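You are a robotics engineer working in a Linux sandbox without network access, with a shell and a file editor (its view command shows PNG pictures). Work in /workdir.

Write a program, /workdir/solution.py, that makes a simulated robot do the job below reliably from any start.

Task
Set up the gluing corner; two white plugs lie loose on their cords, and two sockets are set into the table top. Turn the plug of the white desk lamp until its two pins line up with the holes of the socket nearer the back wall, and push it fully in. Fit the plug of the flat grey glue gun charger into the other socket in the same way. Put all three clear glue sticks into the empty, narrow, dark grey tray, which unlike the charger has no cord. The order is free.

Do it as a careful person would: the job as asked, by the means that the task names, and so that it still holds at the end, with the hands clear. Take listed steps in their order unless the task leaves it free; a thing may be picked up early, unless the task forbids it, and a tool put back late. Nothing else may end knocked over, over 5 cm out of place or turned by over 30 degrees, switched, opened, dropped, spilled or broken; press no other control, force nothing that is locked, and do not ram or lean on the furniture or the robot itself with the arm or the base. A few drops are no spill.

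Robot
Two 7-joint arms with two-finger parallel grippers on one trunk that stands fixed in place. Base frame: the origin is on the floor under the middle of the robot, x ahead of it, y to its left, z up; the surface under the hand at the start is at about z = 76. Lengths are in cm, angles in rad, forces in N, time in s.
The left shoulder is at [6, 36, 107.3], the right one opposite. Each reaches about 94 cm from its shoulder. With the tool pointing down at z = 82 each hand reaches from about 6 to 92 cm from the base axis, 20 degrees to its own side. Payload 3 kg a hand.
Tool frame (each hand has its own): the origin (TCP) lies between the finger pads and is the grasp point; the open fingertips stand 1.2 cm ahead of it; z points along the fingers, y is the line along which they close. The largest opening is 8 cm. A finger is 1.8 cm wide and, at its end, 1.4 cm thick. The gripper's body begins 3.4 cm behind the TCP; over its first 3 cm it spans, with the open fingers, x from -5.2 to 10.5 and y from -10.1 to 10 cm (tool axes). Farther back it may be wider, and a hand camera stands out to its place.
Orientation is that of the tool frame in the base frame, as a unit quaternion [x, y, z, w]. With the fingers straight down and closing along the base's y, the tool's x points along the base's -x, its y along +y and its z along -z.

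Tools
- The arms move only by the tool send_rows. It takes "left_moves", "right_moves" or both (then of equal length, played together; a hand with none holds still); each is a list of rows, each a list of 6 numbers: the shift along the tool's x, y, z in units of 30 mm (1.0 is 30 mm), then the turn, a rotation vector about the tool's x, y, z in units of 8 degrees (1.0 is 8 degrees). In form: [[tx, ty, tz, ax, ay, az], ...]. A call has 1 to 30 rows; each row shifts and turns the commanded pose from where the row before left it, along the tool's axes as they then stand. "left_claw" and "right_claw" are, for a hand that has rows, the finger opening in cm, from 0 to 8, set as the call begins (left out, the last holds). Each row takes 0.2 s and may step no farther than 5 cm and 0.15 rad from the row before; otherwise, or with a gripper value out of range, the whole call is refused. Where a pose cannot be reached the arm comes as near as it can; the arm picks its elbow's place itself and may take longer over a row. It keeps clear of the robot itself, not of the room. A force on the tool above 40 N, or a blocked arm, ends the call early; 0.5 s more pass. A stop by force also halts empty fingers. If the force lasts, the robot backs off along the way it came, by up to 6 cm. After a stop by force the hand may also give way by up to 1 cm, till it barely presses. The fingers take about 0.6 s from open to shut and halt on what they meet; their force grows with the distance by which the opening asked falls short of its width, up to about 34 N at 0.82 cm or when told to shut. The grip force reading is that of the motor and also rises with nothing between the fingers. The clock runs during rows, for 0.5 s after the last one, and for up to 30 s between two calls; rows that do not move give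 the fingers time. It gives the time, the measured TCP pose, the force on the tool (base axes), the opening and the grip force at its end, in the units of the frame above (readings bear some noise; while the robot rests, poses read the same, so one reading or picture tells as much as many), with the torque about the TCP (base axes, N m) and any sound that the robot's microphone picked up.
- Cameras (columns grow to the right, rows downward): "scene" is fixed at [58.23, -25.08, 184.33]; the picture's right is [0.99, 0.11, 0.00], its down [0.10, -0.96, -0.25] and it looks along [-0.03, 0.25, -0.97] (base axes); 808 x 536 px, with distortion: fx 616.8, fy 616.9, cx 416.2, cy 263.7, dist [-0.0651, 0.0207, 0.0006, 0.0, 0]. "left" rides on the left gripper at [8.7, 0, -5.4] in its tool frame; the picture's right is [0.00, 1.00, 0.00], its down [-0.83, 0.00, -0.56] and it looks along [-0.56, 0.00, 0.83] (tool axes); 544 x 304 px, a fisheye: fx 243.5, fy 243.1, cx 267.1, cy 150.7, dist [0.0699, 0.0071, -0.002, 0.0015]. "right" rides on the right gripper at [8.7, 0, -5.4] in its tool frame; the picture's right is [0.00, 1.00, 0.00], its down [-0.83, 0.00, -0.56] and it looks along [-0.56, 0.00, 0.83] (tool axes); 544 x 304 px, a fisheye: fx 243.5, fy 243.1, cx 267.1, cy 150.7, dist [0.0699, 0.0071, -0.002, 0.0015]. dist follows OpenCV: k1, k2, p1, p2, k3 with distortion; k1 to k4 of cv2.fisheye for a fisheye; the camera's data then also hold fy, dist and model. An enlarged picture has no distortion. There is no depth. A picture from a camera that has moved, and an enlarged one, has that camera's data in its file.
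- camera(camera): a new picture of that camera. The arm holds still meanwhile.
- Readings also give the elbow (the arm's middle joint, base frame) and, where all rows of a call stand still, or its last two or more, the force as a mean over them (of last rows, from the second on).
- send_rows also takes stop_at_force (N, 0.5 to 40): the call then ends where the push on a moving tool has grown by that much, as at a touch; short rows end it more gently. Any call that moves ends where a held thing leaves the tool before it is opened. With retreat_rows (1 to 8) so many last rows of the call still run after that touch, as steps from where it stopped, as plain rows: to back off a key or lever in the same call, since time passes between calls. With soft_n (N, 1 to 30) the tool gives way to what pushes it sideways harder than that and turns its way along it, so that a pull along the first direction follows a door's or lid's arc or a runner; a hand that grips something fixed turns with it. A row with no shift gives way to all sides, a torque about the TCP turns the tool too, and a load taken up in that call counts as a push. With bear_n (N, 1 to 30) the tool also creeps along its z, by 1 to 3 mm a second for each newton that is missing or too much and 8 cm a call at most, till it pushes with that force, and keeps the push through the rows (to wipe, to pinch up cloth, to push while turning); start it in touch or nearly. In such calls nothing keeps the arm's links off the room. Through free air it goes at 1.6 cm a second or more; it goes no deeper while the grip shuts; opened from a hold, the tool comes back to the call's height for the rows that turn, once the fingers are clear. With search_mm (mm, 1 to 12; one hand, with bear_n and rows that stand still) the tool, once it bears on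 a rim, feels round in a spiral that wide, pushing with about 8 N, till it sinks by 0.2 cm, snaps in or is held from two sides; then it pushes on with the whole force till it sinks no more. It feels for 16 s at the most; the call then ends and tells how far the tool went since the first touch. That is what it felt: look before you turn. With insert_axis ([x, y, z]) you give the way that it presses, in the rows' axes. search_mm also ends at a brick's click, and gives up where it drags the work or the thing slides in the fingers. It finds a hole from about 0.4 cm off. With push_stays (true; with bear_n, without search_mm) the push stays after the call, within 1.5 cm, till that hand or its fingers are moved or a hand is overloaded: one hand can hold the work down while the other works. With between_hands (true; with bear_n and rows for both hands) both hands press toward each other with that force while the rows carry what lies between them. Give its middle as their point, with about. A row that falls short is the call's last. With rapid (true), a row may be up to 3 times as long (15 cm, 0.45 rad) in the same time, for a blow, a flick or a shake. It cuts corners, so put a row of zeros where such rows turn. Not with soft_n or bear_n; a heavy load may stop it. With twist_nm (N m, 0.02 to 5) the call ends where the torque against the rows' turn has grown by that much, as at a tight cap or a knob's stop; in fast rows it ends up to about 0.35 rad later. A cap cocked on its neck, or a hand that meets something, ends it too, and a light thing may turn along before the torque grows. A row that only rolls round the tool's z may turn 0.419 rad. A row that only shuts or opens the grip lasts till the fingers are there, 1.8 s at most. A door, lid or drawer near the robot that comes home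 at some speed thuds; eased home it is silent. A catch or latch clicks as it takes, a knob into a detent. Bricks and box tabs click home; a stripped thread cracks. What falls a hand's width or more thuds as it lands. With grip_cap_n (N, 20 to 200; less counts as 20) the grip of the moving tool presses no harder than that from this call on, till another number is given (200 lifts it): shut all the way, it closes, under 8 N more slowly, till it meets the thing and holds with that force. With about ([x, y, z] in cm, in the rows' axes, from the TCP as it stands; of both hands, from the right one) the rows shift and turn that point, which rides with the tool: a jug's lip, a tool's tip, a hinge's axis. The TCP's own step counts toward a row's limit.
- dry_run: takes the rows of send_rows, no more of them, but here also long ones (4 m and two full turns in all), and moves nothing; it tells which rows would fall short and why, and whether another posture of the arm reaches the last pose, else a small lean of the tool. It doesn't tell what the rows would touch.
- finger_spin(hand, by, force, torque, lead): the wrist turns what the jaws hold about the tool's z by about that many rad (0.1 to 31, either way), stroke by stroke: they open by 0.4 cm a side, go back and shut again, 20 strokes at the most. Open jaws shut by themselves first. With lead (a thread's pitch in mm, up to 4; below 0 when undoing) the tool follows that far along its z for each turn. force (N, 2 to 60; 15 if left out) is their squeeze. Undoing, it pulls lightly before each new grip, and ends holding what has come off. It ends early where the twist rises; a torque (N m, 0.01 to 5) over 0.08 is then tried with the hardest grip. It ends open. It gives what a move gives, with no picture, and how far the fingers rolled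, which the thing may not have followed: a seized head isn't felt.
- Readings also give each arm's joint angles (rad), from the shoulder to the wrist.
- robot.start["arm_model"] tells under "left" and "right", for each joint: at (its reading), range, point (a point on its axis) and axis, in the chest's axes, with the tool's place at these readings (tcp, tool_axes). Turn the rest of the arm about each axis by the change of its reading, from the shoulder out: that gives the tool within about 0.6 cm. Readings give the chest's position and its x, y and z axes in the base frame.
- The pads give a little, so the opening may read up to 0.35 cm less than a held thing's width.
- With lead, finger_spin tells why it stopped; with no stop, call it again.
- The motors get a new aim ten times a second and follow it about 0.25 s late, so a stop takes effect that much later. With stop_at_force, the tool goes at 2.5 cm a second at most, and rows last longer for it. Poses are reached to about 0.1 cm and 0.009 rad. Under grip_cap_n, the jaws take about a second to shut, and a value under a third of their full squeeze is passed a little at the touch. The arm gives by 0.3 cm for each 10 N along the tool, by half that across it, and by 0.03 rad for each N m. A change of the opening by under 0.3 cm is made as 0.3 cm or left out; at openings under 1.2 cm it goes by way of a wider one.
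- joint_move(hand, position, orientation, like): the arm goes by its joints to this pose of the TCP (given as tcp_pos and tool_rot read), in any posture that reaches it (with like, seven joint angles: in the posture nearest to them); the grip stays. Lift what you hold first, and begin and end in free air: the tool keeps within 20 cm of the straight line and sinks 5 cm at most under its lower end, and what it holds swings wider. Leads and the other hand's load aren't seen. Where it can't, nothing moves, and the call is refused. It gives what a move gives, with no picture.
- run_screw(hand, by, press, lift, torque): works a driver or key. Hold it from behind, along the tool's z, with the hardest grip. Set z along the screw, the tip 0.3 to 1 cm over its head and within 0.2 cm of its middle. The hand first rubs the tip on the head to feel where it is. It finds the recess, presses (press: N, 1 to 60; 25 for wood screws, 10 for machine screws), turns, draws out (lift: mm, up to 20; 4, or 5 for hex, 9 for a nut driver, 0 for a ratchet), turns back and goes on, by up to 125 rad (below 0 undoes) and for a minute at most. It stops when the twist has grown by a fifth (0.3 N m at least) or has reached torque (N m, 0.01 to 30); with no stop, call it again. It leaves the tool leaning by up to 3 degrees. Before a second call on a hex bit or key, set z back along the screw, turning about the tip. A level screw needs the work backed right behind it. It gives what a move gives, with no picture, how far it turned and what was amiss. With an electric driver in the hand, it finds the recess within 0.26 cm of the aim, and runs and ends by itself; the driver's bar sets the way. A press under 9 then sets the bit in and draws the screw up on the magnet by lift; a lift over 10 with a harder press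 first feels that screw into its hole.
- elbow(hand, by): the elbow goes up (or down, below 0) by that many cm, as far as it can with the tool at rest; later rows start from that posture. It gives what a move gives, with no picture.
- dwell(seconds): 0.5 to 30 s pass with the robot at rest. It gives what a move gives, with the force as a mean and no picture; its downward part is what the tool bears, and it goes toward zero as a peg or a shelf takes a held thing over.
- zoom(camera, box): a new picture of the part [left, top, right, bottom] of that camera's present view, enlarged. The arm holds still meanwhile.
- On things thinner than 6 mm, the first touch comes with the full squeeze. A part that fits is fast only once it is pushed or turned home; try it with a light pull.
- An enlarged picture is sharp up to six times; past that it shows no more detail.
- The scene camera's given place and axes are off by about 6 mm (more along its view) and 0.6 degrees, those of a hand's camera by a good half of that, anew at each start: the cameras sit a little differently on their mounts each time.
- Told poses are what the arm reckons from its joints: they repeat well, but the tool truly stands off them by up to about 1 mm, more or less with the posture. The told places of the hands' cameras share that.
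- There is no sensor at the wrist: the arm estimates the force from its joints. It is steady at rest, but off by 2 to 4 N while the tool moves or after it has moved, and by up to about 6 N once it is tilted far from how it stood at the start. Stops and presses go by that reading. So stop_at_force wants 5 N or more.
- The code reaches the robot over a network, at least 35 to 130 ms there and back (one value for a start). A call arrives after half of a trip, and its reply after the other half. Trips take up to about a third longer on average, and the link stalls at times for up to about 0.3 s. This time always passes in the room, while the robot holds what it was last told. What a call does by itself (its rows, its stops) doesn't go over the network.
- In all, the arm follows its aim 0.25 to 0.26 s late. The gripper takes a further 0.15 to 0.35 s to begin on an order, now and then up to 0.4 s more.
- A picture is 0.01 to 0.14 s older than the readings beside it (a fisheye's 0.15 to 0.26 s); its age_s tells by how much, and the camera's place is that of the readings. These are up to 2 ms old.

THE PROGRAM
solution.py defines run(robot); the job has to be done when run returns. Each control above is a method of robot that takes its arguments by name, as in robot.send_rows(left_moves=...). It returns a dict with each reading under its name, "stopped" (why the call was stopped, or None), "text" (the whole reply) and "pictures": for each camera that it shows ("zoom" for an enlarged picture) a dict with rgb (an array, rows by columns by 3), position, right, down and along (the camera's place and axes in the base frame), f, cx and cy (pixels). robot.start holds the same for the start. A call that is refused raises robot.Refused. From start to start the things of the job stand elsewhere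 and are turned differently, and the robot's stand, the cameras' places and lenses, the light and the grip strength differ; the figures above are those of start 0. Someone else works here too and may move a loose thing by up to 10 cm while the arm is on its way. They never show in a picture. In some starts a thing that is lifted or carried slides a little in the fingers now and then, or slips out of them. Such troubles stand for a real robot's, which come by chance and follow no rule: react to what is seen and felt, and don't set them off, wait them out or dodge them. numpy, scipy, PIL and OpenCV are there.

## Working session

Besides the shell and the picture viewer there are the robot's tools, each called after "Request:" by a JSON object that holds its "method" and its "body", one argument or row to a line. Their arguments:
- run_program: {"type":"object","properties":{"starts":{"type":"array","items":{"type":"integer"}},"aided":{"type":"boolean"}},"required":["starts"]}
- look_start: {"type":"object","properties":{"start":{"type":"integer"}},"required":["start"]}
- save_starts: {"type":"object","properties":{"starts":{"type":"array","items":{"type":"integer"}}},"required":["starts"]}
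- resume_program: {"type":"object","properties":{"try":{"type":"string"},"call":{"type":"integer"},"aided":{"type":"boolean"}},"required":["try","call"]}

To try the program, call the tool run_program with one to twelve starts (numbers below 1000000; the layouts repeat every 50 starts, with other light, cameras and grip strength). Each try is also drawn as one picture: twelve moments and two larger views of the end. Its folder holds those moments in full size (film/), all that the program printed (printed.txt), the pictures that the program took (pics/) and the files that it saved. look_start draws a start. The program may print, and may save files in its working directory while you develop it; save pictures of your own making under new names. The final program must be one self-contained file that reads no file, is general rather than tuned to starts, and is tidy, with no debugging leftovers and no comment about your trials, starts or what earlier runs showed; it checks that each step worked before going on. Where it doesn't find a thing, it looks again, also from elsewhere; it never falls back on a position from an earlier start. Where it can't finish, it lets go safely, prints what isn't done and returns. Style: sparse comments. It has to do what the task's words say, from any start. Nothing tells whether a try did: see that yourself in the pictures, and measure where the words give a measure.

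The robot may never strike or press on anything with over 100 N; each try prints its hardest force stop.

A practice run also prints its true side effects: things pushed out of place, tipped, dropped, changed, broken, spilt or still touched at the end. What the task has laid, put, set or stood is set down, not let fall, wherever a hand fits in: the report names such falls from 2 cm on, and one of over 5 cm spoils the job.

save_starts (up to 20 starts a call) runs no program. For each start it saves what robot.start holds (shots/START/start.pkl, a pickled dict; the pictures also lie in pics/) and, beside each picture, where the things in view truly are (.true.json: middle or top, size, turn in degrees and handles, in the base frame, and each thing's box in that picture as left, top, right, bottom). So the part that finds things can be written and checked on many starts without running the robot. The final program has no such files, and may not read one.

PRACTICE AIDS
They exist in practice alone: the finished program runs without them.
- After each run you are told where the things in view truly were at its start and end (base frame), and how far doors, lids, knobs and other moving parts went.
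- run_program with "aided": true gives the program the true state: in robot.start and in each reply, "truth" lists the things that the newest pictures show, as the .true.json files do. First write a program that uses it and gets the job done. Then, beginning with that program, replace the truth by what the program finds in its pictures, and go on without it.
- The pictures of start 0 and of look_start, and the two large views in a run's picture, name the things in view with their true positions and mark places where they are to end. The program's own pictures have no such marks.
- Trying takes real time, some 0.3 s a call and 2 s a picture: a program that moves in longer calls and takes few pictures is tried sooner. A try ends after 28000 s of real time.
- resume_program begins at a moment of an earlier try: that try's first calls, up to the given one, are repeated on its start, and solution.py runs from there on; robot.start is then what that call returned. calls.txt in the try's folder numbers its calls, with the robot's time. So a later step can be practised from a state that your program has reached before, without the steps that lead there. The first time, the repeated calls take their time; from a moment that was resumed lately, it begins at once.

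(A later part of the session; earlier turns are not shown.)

Request:
{"method": "run_program", "body": {
  "starts": [613,614,615,616,617,619,621,622,623,624,625,626],
  "aided": true
}}

```text
start 613: the program ran to its end; ended at 262 s after 132 calls; force stops 0; side effects: none; picture: runs/053_start613/film.png
truly, at the start (base frame, cm): glue gun charger plug middle [48.8, -25.4, 78.1], turned 39.0 degrees; socket middle [73.3, -28.3, 75.8], turned -95.0 degrees; craft lamp plug middle [79.1, -14.6, 78.1], turned 114.0 degrees; socket middle [92.7, -30.1, 75.8], turned -95.0 degrees; hot glue stick middle [28.2, 9.6, 76.3], turned -121.0 degrees; glue stick tray top [46.7, -2.3, 76.2], turned 23.0 degrees; hot glue stick middle [42.2, -17.6, 76.3], turned 115.0 degrees; hot glue stick middle [28.4, -7.5, 76.3], turned -93.0 degrees; glue gun charger cord middle [56.9, -23.3, 77.6]; silicone glue mat middle [60.9, 15.6, 76.1], turned -93.0 degrees; lamp arm middle [88.4, 17.1, 117.2], turned to -60.0 degrees (shut -60.0, open 60.0); glue stick tray middle [46.7, -2.3, 76.9], turned 23.0 degrees; glue gun charger middle [62.0, -9.2, 77.0], turned -95.0 degrees; polishing cloth middle [67.6, -64.1, 88.3], its own corners [[56.1, -49.9, 88.3], [53.4, -74.7, 88.3], [78.4, -77.7, 88.3], [81.1, -52.9, 88.4]], 100% lying open; plain butterfly candle holder middle [90.4, 15.3, 81.4], turned -103.0 degrees; glue gun trigger middle [42.5, 40.4, 83.6], slid to -0.0 (shut 0.0, open 0.8)
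truly, at the end (base frame, cm): glue gun charger plug middle [73.3, -28.4, 77.2], turned 85.0 degrees; socket middle [73.3, -28.3, 75.8], turned -95.0 degrees; craft lamp plug middle [92.7, -30.1, 77.2], turned 85.0 degrees; socket middle [92.7, -30.1, 75.8], turned -95.0 degrees; hot glue stick middle [47.6, -4.3, 76.6], turned -156.0 degrees; glue stick tray top [46.8, -2.6, 76.2], turned 23.0 degrees; hot glue stick middle [46.9, -2.6, 76.6], turned -157.0 degrees; hot glue stick middle [46.5, -1.8, 76.5], turned -157.0 degrees; glue gun trigger middle [42.5, 40.4, 83.6], slid to -0.0 (shut 0.0, open 0.8); cordless glue gun middle [42.3, 38.6, 82.4], turned -95.0 degrees; three-stone rhinestone strip middle [58.5, 55.6, 76.1], turned -149.0 degrees; polishing cloth middle [67.6, -64.1, 88.3], its own corners [[56.1, -49.9, 88.3], [53.4, -74.7, 88.3], [78.4, -77.7, 88.3], [81.1, -52.9, 88.4]], 100% lying open; jewelled butterfly candle holder middle [65.4, 50.0, 77.8], turned 149.0 degrees; four-stone rhinestone strip middle [61.3, 58.2, 76.1], turned 101.0 degrees; four-stone rhinestone strip middle [61.8, 58.4, 76.1], turned 102.0 degrees; four-stone rhinestone strip middle [62.4, 58.5, 76.1], turned 100.0 degrees
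truly, parts that move: lamp arm turns from -60 (shut) to 60 (open) degrees: -60 at the start, -60 to -60 on the way, -60 at the end; glue gun trigger slides from 0 (shut) to 8 (open) mm: -0 at the start, -0 to -0 on the way, -0 at the end; spray paint button slides from 0 (shut) to 2 (open) mm: -0 at the start, -0 to -0 on the way, -0 at the end; lamp key slides from 0 (shut) to 2 (open) mm: -0 at the start, -0 to -0 on the way, -0 at the end; glue gun switch slides from 0 (shut) to 7 (open) mm: 0 at the start, 0 to 0 on the way, 0 at the end

start 614: the program ran to its end; ended at 266 s after 150 calls; force stops 0; side effects: none; picture: runs/053_start614/film.png
truly, at the start (base frame, cm): glue gun charger plug middle [60.0, -14.6, 78.1], turned 160.0 degrees; socket middle [74.1, -22.3, 75.8], turned -88.0 degrees; craft lamp plug middle [72.5, -5.2, 77.8], turned -24.0 degrees; socket middle [93.6, -21.7, 75.8], turned -88.0 degrees; hot glue stick middle [25.0, 23.9, 76.3], turned -36.0 degrees; glue stick tray top [35.4, 6.7, 76.2], turned 174.0 degrees; hot glue stick middle [33.4, -22.4, 76.3], turned -140.0 degrees; hot glue stick middle [25.8, -1.8, 76.3], turned 105.0 degrees; silicone glue mat middle [56.6, 19.8, 76.1], turned -86.0 degrees; lamp arm middle [83.7, 24.7, 117.2], turned to -60.0 degrees (shut -60.0, open 60.0); glue stick tray middle [35.4, 6.7, 76.9], turned 174.0 degrees; glue gun charger cord middle [63.5, -10.9, 78.5]; glue gun switch middle [35.3, 44.3, 89.1], slid to 0.0 (shut 0.0, open 0.7); glue gun charger middle [60.6, -4.7, 77.0], turned -88.0 degrees; glue gun trigger middle [35.3, 42.3, 83.6], slid to -0.0 (shut 0.0, open 0.8); polishing cloth middle [72.8, -58.5, 88.3], its own corners [[59.6, -45.8,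 88.3], [59.9, -70.7, 88.3], [85.2, -70.7, 88.3], [84.9, -45.8, 88.4]], 100% lying open
truly, at the end (base frame, cm): glue gun charger plug middle [74.2, -22.3, 77.2], turned -88.0 degrees; socket middle [74.1, -22.3, 75.8], turned -88.0 degrees; craft lamp plug middle [93.6, -21.8, 77.2], turned 92.0 degrees; socket middle [93.6, -21.7, 75.8], turned -88.0 degrees; hot glue stick middle [35.7, 7.6, 76.6], turned -6.0 degrees; glue stick tray top [35.5, 7.3, 76.2], turned 174.0 degrees; hot glue stick middle [35.1, 5.2, 76.6], turned 173.0 degrees; hot glue stick middle [35.2, 6.6, 76.6], turned 174.0 degrees; glue gun switch middle [35.3, 44.3, 89.1], slid to 0.0 (shut 0.0, open 0.7); glue gun trigger middle [35.3, 42.3, 83.6], slid to -0.0 (shut 0.0, open 0.8); cordless glue gun middle [35.4, 40.5, 82.4], turned -88.0 degrees; jewelled butterfly candle holder middle [56.9, 54.6, 77.8], turned 156.0 degrees; three-stone rhinestone strip middle [49.4, 59.3, 76.1], turned -142.0 degrees; four-stone rhinestone strip middle [52.5, 60.2, 76.1], turned 107.0 degrees; four-stone rhinestone strip middle [51.9, 62.2, 76.1], turned 107.0 degrees; four-stone rhinestone strip middle [52.4, 62.5, 76.1], turned 109.0 degrees
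truly, parts that move: lamp arm turns from -60 (shut) to 60 (open) degrees: -60 at the start, -60 to -60 on the way, -60 at the end; glue gun switch slides from 0 (shut) to 7 (open) mm: 0 at the start, 0 to 0 on the way, 0 at the end; glue gun trigger slides from 0 (shut) to 8 (open) mm: -0 at the start, -0 to -0 on the way, -0 at the end; spray paint button slides from 0 (shut) to 2 (open) mm: -0 at the start, -0 to -0 on the way, -0 at the end; lamp key slides from 0 (shut) to 2 (open) mm: -0 at the start, -0 to -0 on the way, -0 at the end

start 615: the program ran to its end; ended at 268 s after 147 calls; force stops 0; side effects: none; picture: runs/053_start615/film.png
truly, at the start (base frame, cm): glue gun charger plug middle [75.9, -36.5, 78.1], turned -128.0 degrees; socket middle [66.2, -38.7, 75.8], turned -134.0 degrees; craft lamp plug middle [74.5, -25.0, 78.1], turned -23.0 degrees; socket middle [80.3, -52.1, 75.8], turned -134.0 degrees; hot glue stick middle [66.5, 30.9, 76.3], turned 138.0 degrees; glue stick tray top [54.6, -2.6, 76.2], turned 93.0 degrees; hot glue stick middle [54.0, -18.6, 76.3], turned -32.0 degrees; hot glue stick middle [62.7, 21.3, 76.3], turned 81.0 degrees; polishing cloth middle [39.5, -63.3, 88.3], its own corners [[39.3, -45.0, 88.3], [21.8, -62.7, 88.3], [39.6, -80.6, 88.3], [57.1, -62.8, 88.4]], 100% lying open; acrylic ice crystal middle [40.3, -90.7, 104.5], turned -169.0 degrees; thread spool middle [40.4, -90.7, 98.6], turned 26.0 degrees; spray bottle middle [53.0, -77.2, 101.5], turned -134.0 degrees; second left findings cabinet drawer middle [42.5, -92.7, 105.5], slid to 0.0 (shut 0.0, open 12.5); third left findings cabinet drawer middle [42.5, -92.7, 98.2], slid to 0.0 (shut 0.0, open 12.5); thread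 spool middle [40.4, -90.7, 91.3], turned -134.0 degrees; top left findings cabinet drawer middle [42.5, -92.7, 112.8], slid to 0.0 (shut 0.0, open 12.5)
truly, at the end (base frame, cm): glue gun charger plug middle [66.2, -38.7, 77.2], turned -134.0 degrees; socket middle [66.2, -38.7, 75.8], turned -134.0 degrees; craft lamp plug middle [80.3, -52.1, 77.2], turned 47.0 degrees; socket middle [80.3, -52.1, 75.8], turned -134.0 degrees; hot glue stick middle [55.3, -2.4, 76.6], turned 92.0 degrees; glue stick tray top [54.7, -2.6, 76.2], turned 92.0 degrees; hot glue stick middle [52.4, -2.6, 76.5], turned -88.0 degrees; hot glue stick middle [53.3, -2.9, 76.6], turned 92.0 degrees; polishing cloth middle [39.5, -63.3, 88.3], its own corners [[39.3, -45.0, 88.3], [21.8, -62.7, 88.3], [39.6, -80.6, 88.3], [57.1, -62.8, 88.4]], 100% lying open; spray paint button middle [63.3, -67.7, 104.4], slid to -0.0 (shut 0.0, open 0.2); spray bottle trigger middle [55.5, -74.5, 110.5], turned to -0.0 degrees (shut 0.0, open 20.0); silver spray paint middle [63.3, -67.7, 95.8], turned -134.0 degrees; spray bottle middle [53.0, -77.2, 101.5], turned -134.0 degrees; glue gun charger cord middle [61.1, -29.5, 76.9]; thread spool middle [40.4, -90.7, 98.6], turned 26.0 degrees; second left findings cabinet drawer middle [42.5, -92.7, 105.5], slid to 0.0 (shut 0.0, open 12.5)
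truly, parts that move: second left findings cabinet drawer slides from 0 (shut) to 125 (open) mm: 0 at the start, 0 to 0 on the way, 0 at the end; third left findings cabinet drawer slides from 0 (shut) to 125 (open) mm: 0 at the start, 0 to 0 on the way, 0 at the end; top left findings cabinet drawer slides from 0 (shut) to 125 (open) mm: 0 at the start, 0 to 0 on the way, 0 at the end; spray paint button slides from 0 (shut) to 2 (open) mm: -0 at the start, -0 to -0 on the way, -0 at the end; spray bottle trigger turns from 0 (shut) to 20 (open) degrees: -0 at the start, -0 to -0 on the way, -0 at the end; lamp key slides from 0 (shut) to 2 (open) mm: -0 at the start, -0 to -0 on the way, -0 at the end; top craft chest drawer slides from 0 (shut) to 343 (open) mm: 0 at the start, 0 to 0 on the way, 0 at the end

start 616: the program ran to its end; ended at 1189 s after 623 calls; force stops 0; side effects: none; picture: runs/053_start616/film.png
truly, at the start (base frame, cm): glue gun charger plug middle [63.4, -7.2, 78.1], turned -44.0 degrees; socket middle [75.6, -23.5, 75.8], turned -130.0 degrees; craft lamp plug middle [84.7, -13.5, 78.0], turned -121.0 degrees; socket middle [90.5, -36.0, 75.8], turned -130.0 degrees; hot glue stick middle [68.7, 33.8, 76.3], turned -59.0 degrees; glue stick tray top [64.5, 8.3, 76.2], turned -26.0 degrees; hot glue stick middle [43.2, -1.9, 76.3], turned -74.0 degrees; hot glue stick middle [57.6, 14.6, 76.3], turned 55.0 degrees; glue stick tray middle [64.5, 8.3, 76.9], turned -26.0 degrees; glue gun charger cord middle [66.6, -9.5, 78.1]; polishing cloth middle [50.6, -49.8, 88.3], its own corners [[49.2, -31.5, 88.3], [32.9, -50.4, 88.3], [51.8, -67.1, 88.3], [68.1, -48.2, 88.4]], 100% lying open; silicone glue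 mat middle [90.3, 19.6, 76.1], turned -127.0 degrees; glue gun charger middle [80.5, -3.6, 77.0], turned -163.0 degrees; spray paint button middle [74.7, -52.7, 104.4], slid to -0.0 (shut 0.0, open 0.2); silver spray paint middle [74.7, -52.7, 95.8], turned -130.0 degrees; glue gun trigger middle [89.2, 50.6, 83.6], slid to -0.0 (shut 0.0, open 0.8)
truly, at the end (base frame, cm): glue gun charger plug middle [75.6, -23.5, 77.2], turned 50.0 degrees; socket middle [75.6, -23.5, 75.8], turned -130.0 degrees; craft lamp plug middle [90.5, -36.0, 77.7], turned 50.0 degrees; socket middle [90.5, -36.0, 75.8], turned -130.0 degrees; hot glue stick middle [64.5, 8.6, 76.6], turned -27.0 degrees; glue stick tray top [64.5, 8.4, 76.2], turned -27.0 degrees; hot glue stick middle [63.2, 6.5, 76.6], turned -27.0 degrees; hot glue stick middle [65.7, 10.4, 76.5], turned -27.0 degrees; polishing cloth middle [50.6, -49.8, 88.3], its own corners [[49.2, -31.5, 88.3], [32.9, -50.4, 88.3], [51.8, -67.1, 88.3], [68.1, -48.2, 88.4]], 100% lying open; spray bottle middle [64.9, -62.8, 101.5], turned -130.0 degrees; acrylic ice crystal middle [53.2, -77.2, 104.5], turned -166.0 degrees; thread spool middle [53.3, -77.2, 98.6], turned 30.0 degrees; second left findings cabinet drawer middle [55.5, -79.0, 105.5], slid to 0.0 (shut 0.0, open 12.5); spray paint button middle [74.7, -52.7, 104.4], slid to -0.0 (shut 0.0, open 0.2); thread spool middle [53.3, -77.2, 91.3], turned -130.0 degrees; third left findings cabinet drawer middle [55.5, -79.0, 98.2], slid to 0.0 (shut 0.0, open 12.5)
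truly, parts that move: spray paint button slides from 0 (shut) to 2 (open) mm: -0 at the start, -0 to -0 on the way, -0 at the end; glue gun trigger slides from 0 (shut) to 8 (open) mm: -0 at the start, -0 to -0 on the way, -0 at the end; top craft chest drawer slides from 0 (shut) to 343 (open) mm: 0 at the start, 0 to 0 on the way, 0 at the end; glue gun switch slides from 0 (shut) to 7 (open) mm: 0 at the start, 0 to 0 on the way, 0 at the end; lamp key slides from 0 (shut) to 2 (open) mm: -0 at the start, -0 to -0 on the way, -0 at the end; second left findings cabinet drawer slides from 0 (shut) to 125 (open) mm: 0 at the start, 0 to 0 on the way, 0 at the end; third left findings cabinet drawer slides from 0 (shut) to 125 (open) mm: 0 at the start, 0 to 0 on the way, 0 at the end
Setback (lamp): the plug stands on its cord
Setback (lamp): the plug does not go fully in
Setback (lamp): the plug does not go fully in
Setback (lamp): the plug stands on its cord
Setback (lamp): the plug stands on its cord
Setback (lamp): the plug stands on its cord
Not done: the lamp's plug is not in its socket

start 617: the program ran to its end; ended at 308 s after 160 calls; force stops 0; side effects: none; picture: runs/053_start617/film.png
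truly, at the start (base frame, cm): glue gun charger plug middle [46.7, -29.2, 78.1], turned -75.0 degrees; socket middle [70.9, -29.4, 75.8], turned -94.0 degrees; craft lamp plug middle [66.6, -13.3, 78.1], turned 98.0 degrees; socket middle [90.4, -30.6, 75.8], turned -94.0 degrees; hot glue stick middle [24.8, 24.4, 76.3], turned -133.0 degrees; glue stick tray top [37.6, -10.4, 76.2], turned 39.0 degrees; hot glue stick middle [49.0, -16.4, 76.3], turned -56.0 degrees; hot glue stick middle [30.7, 13.1, 76.3], turned 13.0 degrees; glue gun charger cord middle [46.2, -25.4, 77.0]; polishing cloth middle [66.3, -65.4, 88.3], its own corners [[54.4, -51.5, 88.3], [52.4, -76.4, 88.3], [77.5, -78.6, 88.3], [79.5, -53.8, 88.4]], 100% lying open; glue stick tray middle [37.6, -10.4, 76.9], turned 39.0 degrees; glue gun charger middle [56.5, -14.1, 77.2], turned -127.0 degrees; silicone glue mat middle [57.3, 14.1, 76.1], turned -91.0 degrees; silver spray paint middle [87.4, -53.5, 95.8], turned -94.0 degrees; spray paint button middle [87.4, -53.5, 104.4], slid to -0.0 (shut 0.0, open 0.2); glue gun switch middle [38.2, 40.3, 89.1], slid to 0.0 (shut 0.0, open 0.7)
truly, at the end (base frame, cm): glue gun charger plug middle [70.9, -29.4, 77.2], turned -93.0 degrees; socket middle [70.9, -29.4, 75.8], turned -94.0 degrees; craft lamp plug middle [90.4, -30.6, 77.2], turned 87.0 degrees; socket middle [90.4, -30.6, 75.8], turned -94.0 degrees; hot glue stick middle [38.4, -10.7, 76.5], turned -141.0 degrees; glue stick tray top [37.6, -10.4, 76.2], turned 39.0 degrees; hot glue stick middle [37.4, -10.3, 76.6], turned 39.0 degrees; hot glue stick middle [36.2, -8.8, 76.6], turned 40.0 degrees; glue gun switch middle [38.2, 40.3, 89.1], slid to 0.0 (shut 0.0, open 0.7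); glue gun trigger middle [38.1, 38.4, 83.6], slid to -0.0 (shut 0.0, open 0.8); cordless glue gun middle [37.9, 36.6, 82.4], turned -94.0 degrees; jewelled butterfly candle holder middle [60.7, 48.7, 77.8], turned 150.0 degrees; polishing cloth middle [66.3, -65.4, 88.3], its own corners [[54.4, -51.5, 88.3], [52.4, -76.4, 88.3], [77.5, -78.6, 88.3], [79.5, -53.8, 88.4]], 100% lying open; large rhinestone sheet middle [59.9, 58.4, 76.0], turned -76.0 degrees; tweezers middle [56.6, 66.6, 76.5], turned 3.0 degrees; tweezers leg middle [55.9, 67.1, 76.4], turned to -0.0 degrees (shut 0.0, open 4.0)
truly, parts that move: spray paint button slides from 0 (shut) to 2 (open) mm: -0 at the start, -0 to -0 on the way, -0 at the end; glue gun switch slides from 0 (shut) to 7 (open) mm: 0 at the start, 0 to 0 on the way, 0 at the end; lamp key slides from 0 (shut) to 2 (open) mm: -0 at the start, -0 to -0 on the way, -0 at the end; glue gun trigger slides from 0 (shut) to 8 (open) mm: -0 at the start, -0 to -0 on the way, -0 at the end; tweezers leg turns from 0 (shut) to 4 (open) degrees: -0 at the start, -0 to -0 on the way, -0 at the end

start 619: the program ran to its end; ended at 278 s after 158 calls; force stops 0; side effects: none; picture: runs/053_start619/film.png
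truly, at the start (base frame, cm): glue gun charger plug middle [77.1, -20.3, 78.1], turned -79.0 degrees; socket middle [69.0, -33.1, 75.8], turned -129.0 degrees; craft lamp plug middle [81.5, -34.3, 78.1], turned -68.0 degrees; socket middle [84.2, -45.3, 75.8], turned -129.0 degrees; hot glue stick middle [63.6, 14.2, 76.3], turned 28.0 degrees; glue stick tray top [51.5, 18.5, 76.2], turned -44.0 degrees; hot glue stick middle [30.8, -1.8, 76.3], turned 85.0 degrees; hot glue stick middle [55.8, 29.4, 76.3], turned 104.0 degrees; glue stick tray middle [51.5, 18.5, 76.9], turned -44.0 degrees; silicone glue mat middle [82.9, 10.3, 76.1], turned -126.0 degrees; glue gun charger cord middle [69.5, -17.5, 77.0]; glue gun switch middle [82.4, 42.8, 89.1], slid to 0.0 (shut 0.0, open 0.7); glue gun trigger middle [81.2, 41.3, 83.6], slid to -0.0 (shut 0.0, open 0.8); glue gun charger middle [63.5, -6.0, 77.0], turned -89.0 degrees; cordless glue gun middle [80.0, 39.8, 82.4], turned -129.0 degrees; polishing cloth middle [44.6, -59.8, 88.3], its own corners [[42.7, -41.6, 88.3], [26.8, -60.8, 88.3], [46.1, -77.1, 88.3], [62.0, -57.9, 88.4]], 100% lying open
truly, at the end (base frame, cm): glue gun charger plug middle [69.0, -33.1, 77.2], turned -129.0 degrees; socket middle [69.0, -33.1, 75.8], turned -129.0 degrees; craft lamp plug middle [84.2, -45.3, 77.2], turned 51.0 degrees; socket middle [84.2, -45.3, 75.8], turned -129.0 degrees; hot glue stick middle [51.6, 18.6, 76.5], turned -47.0 degrees; glue stick tray top [51.6, 18.7, 76.2], turned -45.0 degrees; hot glue stick middle [52.1, 19.1, 76.5], turned 134.0 degrees; hot glue stick middle [50.3, 17.2, 76.6], turned 135.0 degrees; polishing cloth middle [44.6, -59.8, 88.3], its own corners [[42.7, -41.6, 88.3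], [26.8, -60.8, 88.3], [46.1, -77.1, 88.3], [62.0, -57.9, 88.4]], 100% lying open; spray bottle trigger middle [61.4, -69.7, 110.5], turned to -0.0 degrees (shut 0.0, open 20.0); spray paint button middle [68.7, -62.3, 104.4], slid to -0.0 (shut 0.0, open 0.2); spray bottle middle [59.1, -72.6, 101.5], turned -129.0 degrees; silver spray paint middle [68.7, -62.3, 95.8], turned -129.0 degrees; acrylic ice crystal middle [47.6, -87.2, 104.5], turned -165.0 degrees; thread spool middle [47.8, -87.1, 98.6], turned 31.0 degrees; second left findings cabinet drawer middle [50.0, -88.9, 105.5], slid to 0.0 (shut 0.0, open 12.5)
truly, parts that move: glue gun switch slides from 0 (shut) to 7 (open) mm: 0 at the start, 0 to 0 on the way, 0 at the end; glue gun trigger slides from 0 (shut) to 8 (open) mm: -0 at the start, -0 to -0 on the way, -0 at the end; spray paint button slides from 0 (shut) to 2 (open) mm: -0 at the start, -0 to -0 on the way, -0 at the end; spray bottle trigger turns from 0 (shut) to 20 (open) degrees: -0 at the start, -0 to -0 on the way, -0 at the end; top craft chest drawer slides from 0 (shut) to 343 (open) mm: 0 at the start, 0 to 0 on the way, 0 at the end; lamp key slides from 0 (shut) to 2 (open) mm: -0 at the start, -0 to -0 on the way, -0 at the end; second left findings cabinet drawer slides from 0 (shut) to 125 (open) mm: 0 at the start, 0 to 0 on the way, 0 at the end

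start 621: the program ran to its end; ended at 274 s after 152 calls; force stops 0; side effects: none; picture: runs/053_start621/film.png
truly, at the start (base frame, cm): glue gun charger plug middle [81.0, -25.0, 78.1], turned -177.0 degrees; socket middle [72.8, -19.7, 75.8], turned -94.0 degrees; craft lamp plug middle [74.9, -2.5, 78.1], turned -175.0 degrees; socket middle [92.2, -21.2, 75.8], turned -94.0 degrees; hot glue stick middle [34.7, 23.2, 76.3], turned -93.0 degrees; glue stick tray top [40.4, 8.2, 76.2], turned -3.0 degrees; hot glue stick middle [21.9, -20.0, 76.3], turned -89.0 degrees; hot glue stick middle [27.7, 6.7, 76.3], turned 138.0 degrees; lamp arm middle [87.2, 26.0, 117.2], turned to -60.0 degrees (shut -60.0, open 60.0); silicone glue mat middle [59.8, 24.0, 76.1], turned -92.0 degrees; plain butterfly candle holder middle [89.3, 24.2, 81.4], turned -102.0 degrees; lamp key middle [86.4, 4.3, 78.0], slid to -0.0 (shut 0.0, open 0.2); craft lamp cord middle [81.4, -1.7, 77.1]; craft lamp middle [91.2, 3.9, 95.9], turned -94.0 degrees; polishing cloth middle [67.6, -55.6, 88.3], its own corners [[55.9, -41.5, 88.3], [53.5, -66.3, 88.3], [78.6, -69.0, 88.3], [81.0, -44.2, 88.4]], 100% lying open; glue gun charger middle [64.4, -9.1, 77.0], turned -38.0 degrees
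truly, at the end (base frame, cm): glue gun charger plug middle [72.8, -19.7, 77.2], turned 85.0 degrees; socket middle [72.8, -19.7, 75.8], turned -94.0 degrees; craft lamp plug middle [92.2, -21.2, 77.2], turned -94.0 degrees; socket middle [92.2, -21.2, 75.8], turned -94.0 degrees; hot glue stick middle [40.4, 8.4, 76.6], turned 177.0 degrees; glue stick tray top [40.4, 8.5, 76.2], turned -3.0 degrees; hot glue stick middle [40.2, 6.3, 76.6], turned -3.0 degrees; hot glue stick middle [40.1, 10.8, 76.6], turned 177.0 degrees; cordless glue gun middle [40.9, 46.8, 82.4], turned -94.0 degrees; polishing cloth middle [67.6, -55.6, 88.3], its own corners [[55.9, -41.5, 88.3], [53.5, -66.3, 88.3], [78.6, -69.0, 88.3], [81.0, -44.2, 88.4]], 100% lying open; three-stone rhinestone strip middle [56.8, 64.0, 76.1], turned -148.0 degrees; jewelled butterfly candle holder middle [63.8, 58.6, 77.8], turned 150.0 degrees; four-stone rhinestone strip middle [59.6, 66.6, 76.1], turned 101.0 degrees; four-stone rhinestone strip middle [60.1, 66.9, 76.1], turned 103.0 degrees; three-stone rhinestone strip middle [59.2, 68.4, 76.1], turned 108.0 degrees; four-stone rhinestone strip middle [60.7, 67.0, 76.1], turned 101.0 degrees
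truly, parts that move: lamp arm turns from -60 (shut) to 60 (open) degrees: -60 at the start, -60 to -60 on the way, -60 at the end; lamp key slides from 0 (shut) to 2 (open) mm: -0 at the start, -0 to -0 on the way, -0 at the end; spray paint button slides from 0 (shut) to 2 (open) mm: -0 at the start, -0 to -0 on the way, -0 at the end; glue gun switch slides from 0 (shut) to 7 (open) mm: 0 at the start, 0 to 0 on the way, 0 at the end

start 622: the program ran to its end; ended at 337 s after 189 calls; force stops 0; side effects: none; picture: runs/053_start622/film.png
truly, at the start (base frame, cm): glue gun charger plug middle [50.2, -22.5, 78.1], turned 65.0 degrees; socket middle [71.7, -30.0, 75.8], turned -93.0 degrees; craft lamp plug middle [80.7, -24.4, 78.1], turned 146.0 degrees; socket middle [91.1, -31.0, 75.8], turned -93.0 degrees; hot glue stick middle [38.8, 2.5, 76.3], turned -140.0 degrees; glue stick tray top [41.7, -10.9, 76.2], turned -88.0 degrees; hot glue stick middle [41.2, -20.8, 76.3], turned -169.0 degrees; hot glue stick middle [32.3, -10.7, 76.3], turned -70.0 degrees; silicone glue mat middle [57.7, 13.4, 76.1], turned -91.0 degrees; glue stick tray middle [41.7, -10.9, 76.9], turned -88.0 degrees; glue gun charger middle [59.6, -11.3, 77.0], turned -93.0 degrees; glue gun charger cord middle [58.3, -23.2, 77.2]; cordless glue gun middle [38.2, 35.8, 82.4], turned -93.0 degrees; polishing cloth middle [67.4, -65.9, 88.3], its own corners [[55.3, -52.2, 88.3], [53.5, -77.1, 88.3], [78.7, -79.1, 88.3], [80.4, -54.3, 88.4]], 100% lying open; lamp arm middle [85.0, 16.0, 117.2], turned to -60.0 degrees (shut -60.0, open 60.0); plain butterfly candle holder middle [87.1, 14.3, 81.4], turned -101.0 degrees
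truly, at the end (base frame, cm): glue gun charger plug middle [71.6, -30.0, 77.2], turned 87.0 degrees; socket middle [71.7, -30.0, 75.8], turned -93.0 degrees; craft lamp plug middle [91.1, -31.0, 77.2], turned 87.0 degrees; socket middle [91.1, -31.0, 75.8], turned -93.0 degrees; hot glue stick middle [42.2, -11.1, 76.5], turned -87.0 degrees; glue stick tray top [42.0, -10.9, 76.2], turned -87.0 degrees; hot glue stick middle [41.8, -11.4, 77.1], turned -87.0 degrees; hot glue stick middle [41.3, -10.8, 76.5], turned -87.0 degrees; cordless glue gun middle [38.2, 35.8, 82.4], turned -93.0 degrees; jewelled butterfly candle holder middle [60.8, 48.0, 77.8], turned 151.0 degrees; four-stone rhinestone strip middle [56.4, 56.0, 76.1], turned 103.0 degrees; four-stone rhinestone strip middle [56.9, 56.3, 76.1], turned 104.0 degrees; four-stone rhinestone strip middle [57.4, 56.4, 76.1], turned 102.0 degrees; four-stone rhinestone strip middle [58.5, 56.8, 76.1], turned 99.0 degrees; polishing cloth middle [67.4, -65.9, 88.3], its own corners [[55.3, -52.2, 88.3], [53.5, -77.1, 88.3], [78.7, -79.1, 88.3], [80.4, -54.3, 88.4]], 100% lying open; large rhinestone sheet middle [59.9, 57.8, 76.0], turned -76.0 degrees
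truly, parts that move: lamp arm turns from -60 (shut) to 60 (open) degrees: -60 at the start, -60 to -60 on the way, -60 at the end; spray paint button slides from 0 (shut) to 2 (open) mm: -0 at the start, -0 to -0 on the way, -0 at the end; lamp key slides from 0 (shut) to 2 (open) mm: -0 at the start, -0 to -0 on the way, -0 at the end
Setback (charger): the thing slipped out

start 623: the program ran to its end; ended at 272 s after 157 calls; force stops 0; side effects: none; picture: runs/053_start623/film.png
truly, at the start (base frame, cm): glue gun charger plug middle [61.3, 0.3, 78.1], turned 22.0 degrees; socket middle [72.8, -22.3, 75.8], turned -128.0 degrees; craft lamp plug middle [82.7, -21.0, 78.1], turned 159.0 degrees; socket middle [88.1, -34.3, 75.8], turned -128.0 degrees; hot glue stick middle [69.6, 33.1, 76.3], turned -53.0 degrees; glue stick tray top [60.6, 11.7, 76.2], turned -129.0 degrees; hot glue stick middle [39.4, -2.9, 76.3], turned -63.0 degrees; hot glue stick middle [54.9, 21.4, 76.3], turned 36.0 degrees; polishing cloth middle [48.6, -49.3, 88.3], its own corners [[46.6, -31.1, 88.3], [30.9, -50.5, 88.3], [50.4, -66.6, 88.3], [66.0, -47.2, 88.4]], 100% lying open; glue gun charger cord middle [65.7, -7.0, 77.4]; glue stick tray middle [60.6, 11.7, 76.9], turned -129.0 degrees; silver spray paint middle [72.8, -51.5, 95.8], turned -128.0 degrees; spray paint button middle [72.8, -51.5, 104.4], slid to -0.0 (shut 0.0, open 0.2); spray bottle trigger middle [65.6, -59.0, 110.5], turned to -0.0 degrees (shut 0.0, open 20.0); spray bottle middle [63.3, -61.9, 101.5], turned -128.0 degrees; glue gun charger middle [73.6, -0.1, 77.0], turned -128.0 degrees
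truly, at the end (base frame, cm): glue gun charger plug middle [72.7, -22.3, 77.2], turned 52.0 degrees; socket middle [72.8, -22.3, 75.8], turned -128.0 degrees; craft lamp plug middle [88.1, -34.3, 77.2], turned -128.0 degrees; socket middle [88.1, -34.3, 75.8], turned -128.0 degrees; hot glue stick middle [59.0, 13.4, 76.6], turned -128.0 degrees; glue stick tray top [60.3, 11.9, 76.2], turned -130.0 degrees; hot glue stick middle [61.2, 11.7, 76.6], turned -129.0 degrees; hot glue stick middle [60.2, 11.9, 76.5], turned 50.0 degrees; polishing cloth middle [48.6, -49.3, 88.3], its own corners [[46.6, -31.1, 88.3], [30.9, -50.5, 88.3], [50.4, -66.6, 88.3], [66.0, -47.2, 88.4]], 100% lying open; spray bottle trigger middle [65.6, -59.0, 110.5], turned to -0.0 degrees (shut 0.0, open 20.0); spray bottle middle [63.3, -61.9, 101.5], turned -128.0 degrees; acrylic ice crystal middle [52.0, -76.6, 104.5], turned -164.0 degrees; thread spool middle [52.2, -76.6, 98.6], turned 32.0 degrees; spray paint button middle [72.8, -51.5, 104.4], slid to -0.0 (shut 0.0, open 0.2); second left findings cabinet drawer middle [54.4, -78.3, 105.5], slid to 0.0 (shut 0.0, open 12.5); acrylic ice crystal middle [55.0, -78.7, 104.5], turned 170.0 degrees
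truly, parts that move: spray paint button slides from 0 (shut) to 2 (open) mm: -0 at the start, -0 to -0 on the way, -0 at the end; spray bottle trigger turns from 0 (shut) to 20 (open) degrees: -0 at the start, -0 to -0 on the way, -0 at the end; second left findings cabinet drawer slides from 0 (shut) to 125 (open) mm: 0 at the start, 0 to 0 on the way, 0 at the end; top left findings cabinet drawer slides from 0 (shut) to 125 (open) mm: 0 at the start, 0 to 0 on the way, 0 at the end; third left findings cabinet drawer slides from 0 (shut) to 125 (open) mm: 0 at the start, 0 to 0 on the way, 0 at the end; glue gun switch slides from 0 (shut) to 7 (open) mm: 0 at the start, 0 to 0 on the way, 0 at the end; lamp key slides from 0 (shut) to 2 (open) mm: -0 at the start, -0 to -0 on the way, -0 at the end

start 624: the program ran to its end; ended at 266 s after 156 calls; force stops 0; side effects: none; picture: runs/053_start624/film.png
truly, at the start (base frame, cm): glue gun charger plug middle [64.5, -22.2, 78.1], turned 12.0 degrees; socket middle [68.1, -34.1, 75.8], turned -130.0 degrees; craft lamp plug middle [80.7, -17.7, 78.1], turned -81.0 degrees; socket middle [83.1, -46.5, 75.8], turned -130.0 degrees; hot glue stick middle [57.7, 30.9, 76.3], turned 121.0 degrees; glue stick tray top [64.8, 21.3, 76.2], turned 68.0 degrees; hot glue stick middle [37.2, -1.4, 76.3], turned 163.0 degrees; hot glue stick middle [66.1, 11.1, 76.3], turned 48.0 degrees; glue stick tray middle [64.8, 21.3, 76.9], turned 68.0 degrees; glue gun switch middle [82.6, 41.6, 89.1], slid to 0.0 (shut 0.0, open 0.7); glue gun trigger middle [81.4, 40.1, 83.6], slid to -0.0 (shut 0.0, open 0.8); glue gun charger cord middle [65.2, -24.3, 77.5]; cordless glue gun middle [80.2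, 38.7, 82.4], turned -130.0 degrees; silicone glue mat middle [82.6, 9.1, 76.1], turned -127.0 degrees; glue gun charger middle [69.5, -11.9, 77.0], turned -130.0 degrees; spray paint button middle [67.3, -63.3, 104.4], slid to -0.0 (shut 0.0, open 0.2)
truly, at the end (base frame, cm): glue gun charger plug middle [68.1, -34.1, 77.2], turned -130.0 degrees; socket middle [68.1, -34.1, 75.8], turned -130.0 degrees; craft lamp plug middle [83.1, -46.5, 77.2], turned 50.0 degrees; socket middle [83.1, -46.5, 75.8], turned -130.0 degrees; hot glue stick middle [66.7, 20.4, 76.5], turned 67.0 degrees; glue stick tray top [64.7, 21.3, 76.2], turned 67.0 degrees; hot glue stick middle [62.6, 22.0, 76.6], turned -112.0 degrees; hot glue stick middle [63.7, 21.7, 76.6], turned 63.0 degrees; polishing cloth middle [43.2, -60.5, 88.3], its own corners [[41.7, -42.2, 88.3], [25.5, -61.2, 88.3], [44.5, -77.8, 88.3], [60.7, -58.8, 88.4]], 100% lying open; spray bottle middle [57.6, -73.4, 101.5], turned -130.0 degrees; silver spray paint middle [67.3, -63.3, 95.8], turned -130.0 degrees; acrylic ice crystal middle [45.9, -87.8, 104.5], turned -165.0 degrees; thread spool middle [46.0, -87.8, 98.6], turned 30.0 degrees; glue gun charger cord middle [62.9, -28.1, 77.3]; second left findings cabinet drawer middle [48.2, -89.6, 105.5], slid to 0.0 (shut 0.0, open 12.5); top craft chest drawer middle [32.7, -76.2, 74.9], slid to 0.0 (shut 0.0, open 34.3)
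truly, parts that move: glue gun switch slides from 0 (shut) to 7 (open) mm: 0 at the start, 0 to 0 on the way, 0 at the end; glue gun trigger slides from 0 (shut) to 8 (open) mm: -0 at the start, -0 to -0 on the way, -0 at the end; spray paint button slides from 0 (shut) to 2 (open) mm: -0 at the start, -0 to -0 on the way, -0 at the end; top craft chest drawer slides from 0 (shut) to 343 (open) mm: 0 at the start, 0 to 0 on the way, 0 at the end; lamp key slides from 0 (shut) to 2 (open) mm: -0 at the start, -0 to -0 on the way, -0 at the end; lamp arm turns from -60 (shut) to 60 (open) degrees: -60 at the start, -60 to -60 on the way, -60 at the end; second left findings cabinet drawer slides from 0 (shut) to 125 (open) mm: 0 at the start, 0 to 0 on the way, 0 at the end

start 625: the program ran to its end; ended at 272 s after 145 calls; force stops 0; side effects: none; picture: runs/053_start625/film.png
truly, at the start (base frame, cm): glue gun charger plug middle [68.3, -11.9, 78.1], turned -104.0 degrees; socket middle [73.1, -29.3, 75.8], turned -92.0 degrees; craft lamp plug middle [88.2, -18.5, 78.1], turned -127.0 degrees; socket middle [92.6, -30.1, 75.8], turned -92.0 degrees; hot glue stick middle [26.0, 19.7, 76.3], turned -77.0 degrees; glue stick tray top [39.8, -6.6, 76.2], turned -163.0 degrees; hot glue stick middle [26.2, -13.9, 76.3], turned 70.0 degrees; hot glue stick middle [25.5, -2.8, 76.3], turned 17.0 degrees; silicone glue mat middle [58.5, 13.9, 76.1], turned -90.0 degrees; lamp arm middle [85.8, 16.8, 117.2], turned to -60.0 degrees (shut -60.0, open 60.0); glue gun trigger middle [38.8, 37.7, 83.6], slid to -0.0 (shut 0.0, open 0.8); plain butterfly candle holder middle [87.9, 15.1, 81.4], turned -100.0 degrees; cordless glue gun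 middle [38.7, 35.9, 82.4], turned -92.0 degrees; glue gun charger middle [60.8, -10.8, 77.0], turned -92.0 degrees; short candle glass middle [83.7, 34.8, 79.2], turned -92.0 degrees; glue gun charger cord middle [63.9, -16.0, 78.3]
truly, at the end (base frame, cm): glue gun charger plug middle [73.1, -29.3, 77.2], turned -92.0 degrees; socket middle [73.1, -29.3, 75.8], turned -92.0 degrees; craft lamp plug middle [92.6, -30.1, 77.2], turned -92.0 degrees; socket middle [92.6, -30.1, 75.8], turned -92.0 degrees; hot glue stick middle [39.5, -5.5, 76.6], turned -160.0 degrees; glue stick tray top [40.0, -7.8, 76.2], turned -160.0 degrees; hot glue stick middle [40.2, -7.9, 76.6], turned 21.0 degrees; hot glue stick middle [39.7, -6.3, 76.5], turned 18.0 degrees; glue gun trigger middle [38.8, 37.7, 83.6], slid to -0.0 (shut 0.0, open 0.8); cordless glue gun middle [38.7, 35.9, 82.4], turned -92.0 degrees; three-stone rhinestone strip middle [53.9, 53.7, 76.1], turned -146.0 degrees; jewelled butterfly candle holder middle [61.1, 48.5, 77.8], turned 152.0 degrees; four-stone rhinestone strip middle [57.1, 54.4, 76.1], turned 103.0 degrees; four-stone rhinestone strip middle [56.6, 56.4, 76.1], turned 103.0 degrees; three-stone rhinestone strip middle [56.1, 58.2, 76.1], turned 110.0 degrees; four-stone rhinestone strip middle [57.1, 56.7, 76.1], turned 105.0 degrees
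truly, parts that move: lamp arm turns from -60 (shut) to 60 (open) degrees: -60 at the start, -60 to -60 on the way, -60 at the end; glue gun trigger slides from 0 (shut) to 8 (open) mm: -0 at the start, -0 to -0 on the way, -0 at the end; spray paint button slides from 0 (shut) to 2 (open) mm: -0 at the start, -0 to -0 on the way, -0 at the end; lamp key slides from 0 (shut) to 2 (open) mm: -0 at the start, -0 to -0 on the way, -0 at the end; glue gun switch slides from 0 (shut) to 7 (open) mm: 0 at the start, 0 to 0 on the way, 0 at the end

start 626: the program ran to its end; ended at 411 s after 233 calls; force stops 0; side effects: none; picture: runs/053_start626/film.png
truly, at the start (base frame, cm): glue gun charger plug middle [77.3, -26.7, 78.1], turned 153.0 degrees; socket middle [72.6, -23.4, 75.8], turned -130.0 degrees; craft lamp plug middle [90.0, -23.7, 78.1], turned -125.0 degrees; socket middle [87.6, -35.9, 75.8], turned -130.0 degrees; hot glue stick middle [78.8, 30.0, 76.3], turned -112.0 degrees; glue stick tray top [56.3, 15.5, 76.2], turned -112.0 degrees; hot glue stick middle [50.5, 23.5, 76.3], turned -100.0 degrees; hot glue stick middle [63.2, 32.6, 76.3], turned 55.0 degrees; glue stick tray middle [56.3, 15.5, 76.9], turned -112.0 degrees; spray paint button middle [71.7, -52.6, 104.4], slid to -0.0 (shut 0.0, open 0.2); silver spray paint middle [71.7, -52.6, 95.8], turned -130.0 degrees; polishing cloth middle [47.7, -49.8, 88.3], its own corners [[46.2, -31.5, 88.3], [29.9, -50.4, 88.3], [48.9, -67.1, 88.3], [65.1, -48.2, 88.4]], 100% lying open; spray bottle trigger middle [64.3, -59.9, 110.5], turned to -0.0 degrees (shut 0.0, open 20.0); spray bottle middle [62.0, -62.8, 101.5], turned -130.0 degrees; silicone glue mat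 middle [87.2, 19.8, 76.1], turned -127.0 degrees; glue gun charger cord middle [79.2, -17.8, 78.3]
truly, at the end (base frame, cm): glue gun charger plug middle [72.6, -23.4, 77.2], turned -130.0 degrees; socket middle [72.6, -23.4, 75.8], turned -130.0 degrees; craft lamp plug middle [87.6, -35.9, 77.2], turned -130.0 degrees; socket middle [87.6, -35.9, 75.8], turned -130.0 degrees; hot glue stick middle [54.2, 16.2, 76.6], turned -109.0 degrees; glue stick tray top [56.1, 15.5, 76.2], turned -111.0 degrees; hot glue stick middle [55.1, 15.6, 76.6], turned -112.0 degrees; hot glue stick middle [56.8, 15.4, 76.6], turned 68.0 degrees; polishing cloth middle [47.7, -49.8, 88.3], its own corners [[46.2, -31.5, 88.3], [29.9, -50.4, 88.3], [48.9, -67.1, 88.3], [65.1, -48.2, 88.4]], 100% lying open; spray bottle trigger middle [64.3, -59.9, 110.5], turned to -0.0 degrees (shut 0.0, open 20.0); spray paint button middle [71.7, -52.6, 104.4], slid to -0.0 (shut 0.0, open 0.2); spray bottle middle [62.0, -62.8, 101.5], turned -130.0 degrees; silver spray paint middle [71.7, -52.6, 95.8], turned -130.0 degrees; glue gun charger cord middle [66.1, -18.7, 77.8]; acrylic ice crystal middle [50.3, -77.1, 104.5], turned -166.0 degrees; thread spool middle [50.4, -77.1, 98.6], turned 30.0 degrees
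truly, parts that move: spray paint button slides from 0 (shut) to 2 (open) mm: -0 at the start, -0 to -0 on the way, -0 at the end; spray bottle trigger turns from 0 (shut) to 20 (open) degrees: -0 at the start, -0 to -0 on the way, -0 at the end; top craft chest drawer slides from 0 (shut) to 343 (open) mm: 0 at the start, 0 to 0 on the way, 0 at the end; bottom left findings cabinet drawer slides from 0 (shut) to 125 (open) mm: 0 at the start, 0 to 0 on the way, 0 at the end; glue gun trigger slides from 0 (shut) to 8 (open) mm: -0 at the start, -0 to -0 on the way, -0 at the end; glue gun switch slides from 0 (shut) to 7 (open) mm: 0 at the start, 0 to 0 on the way, 0 at the end; lamp key slides from 0 (shut) to 2 (open) mm: -0 at the start, -0 to -0 on the way, -0 at the end
Setback (lamp): the plug stands on its cord
```

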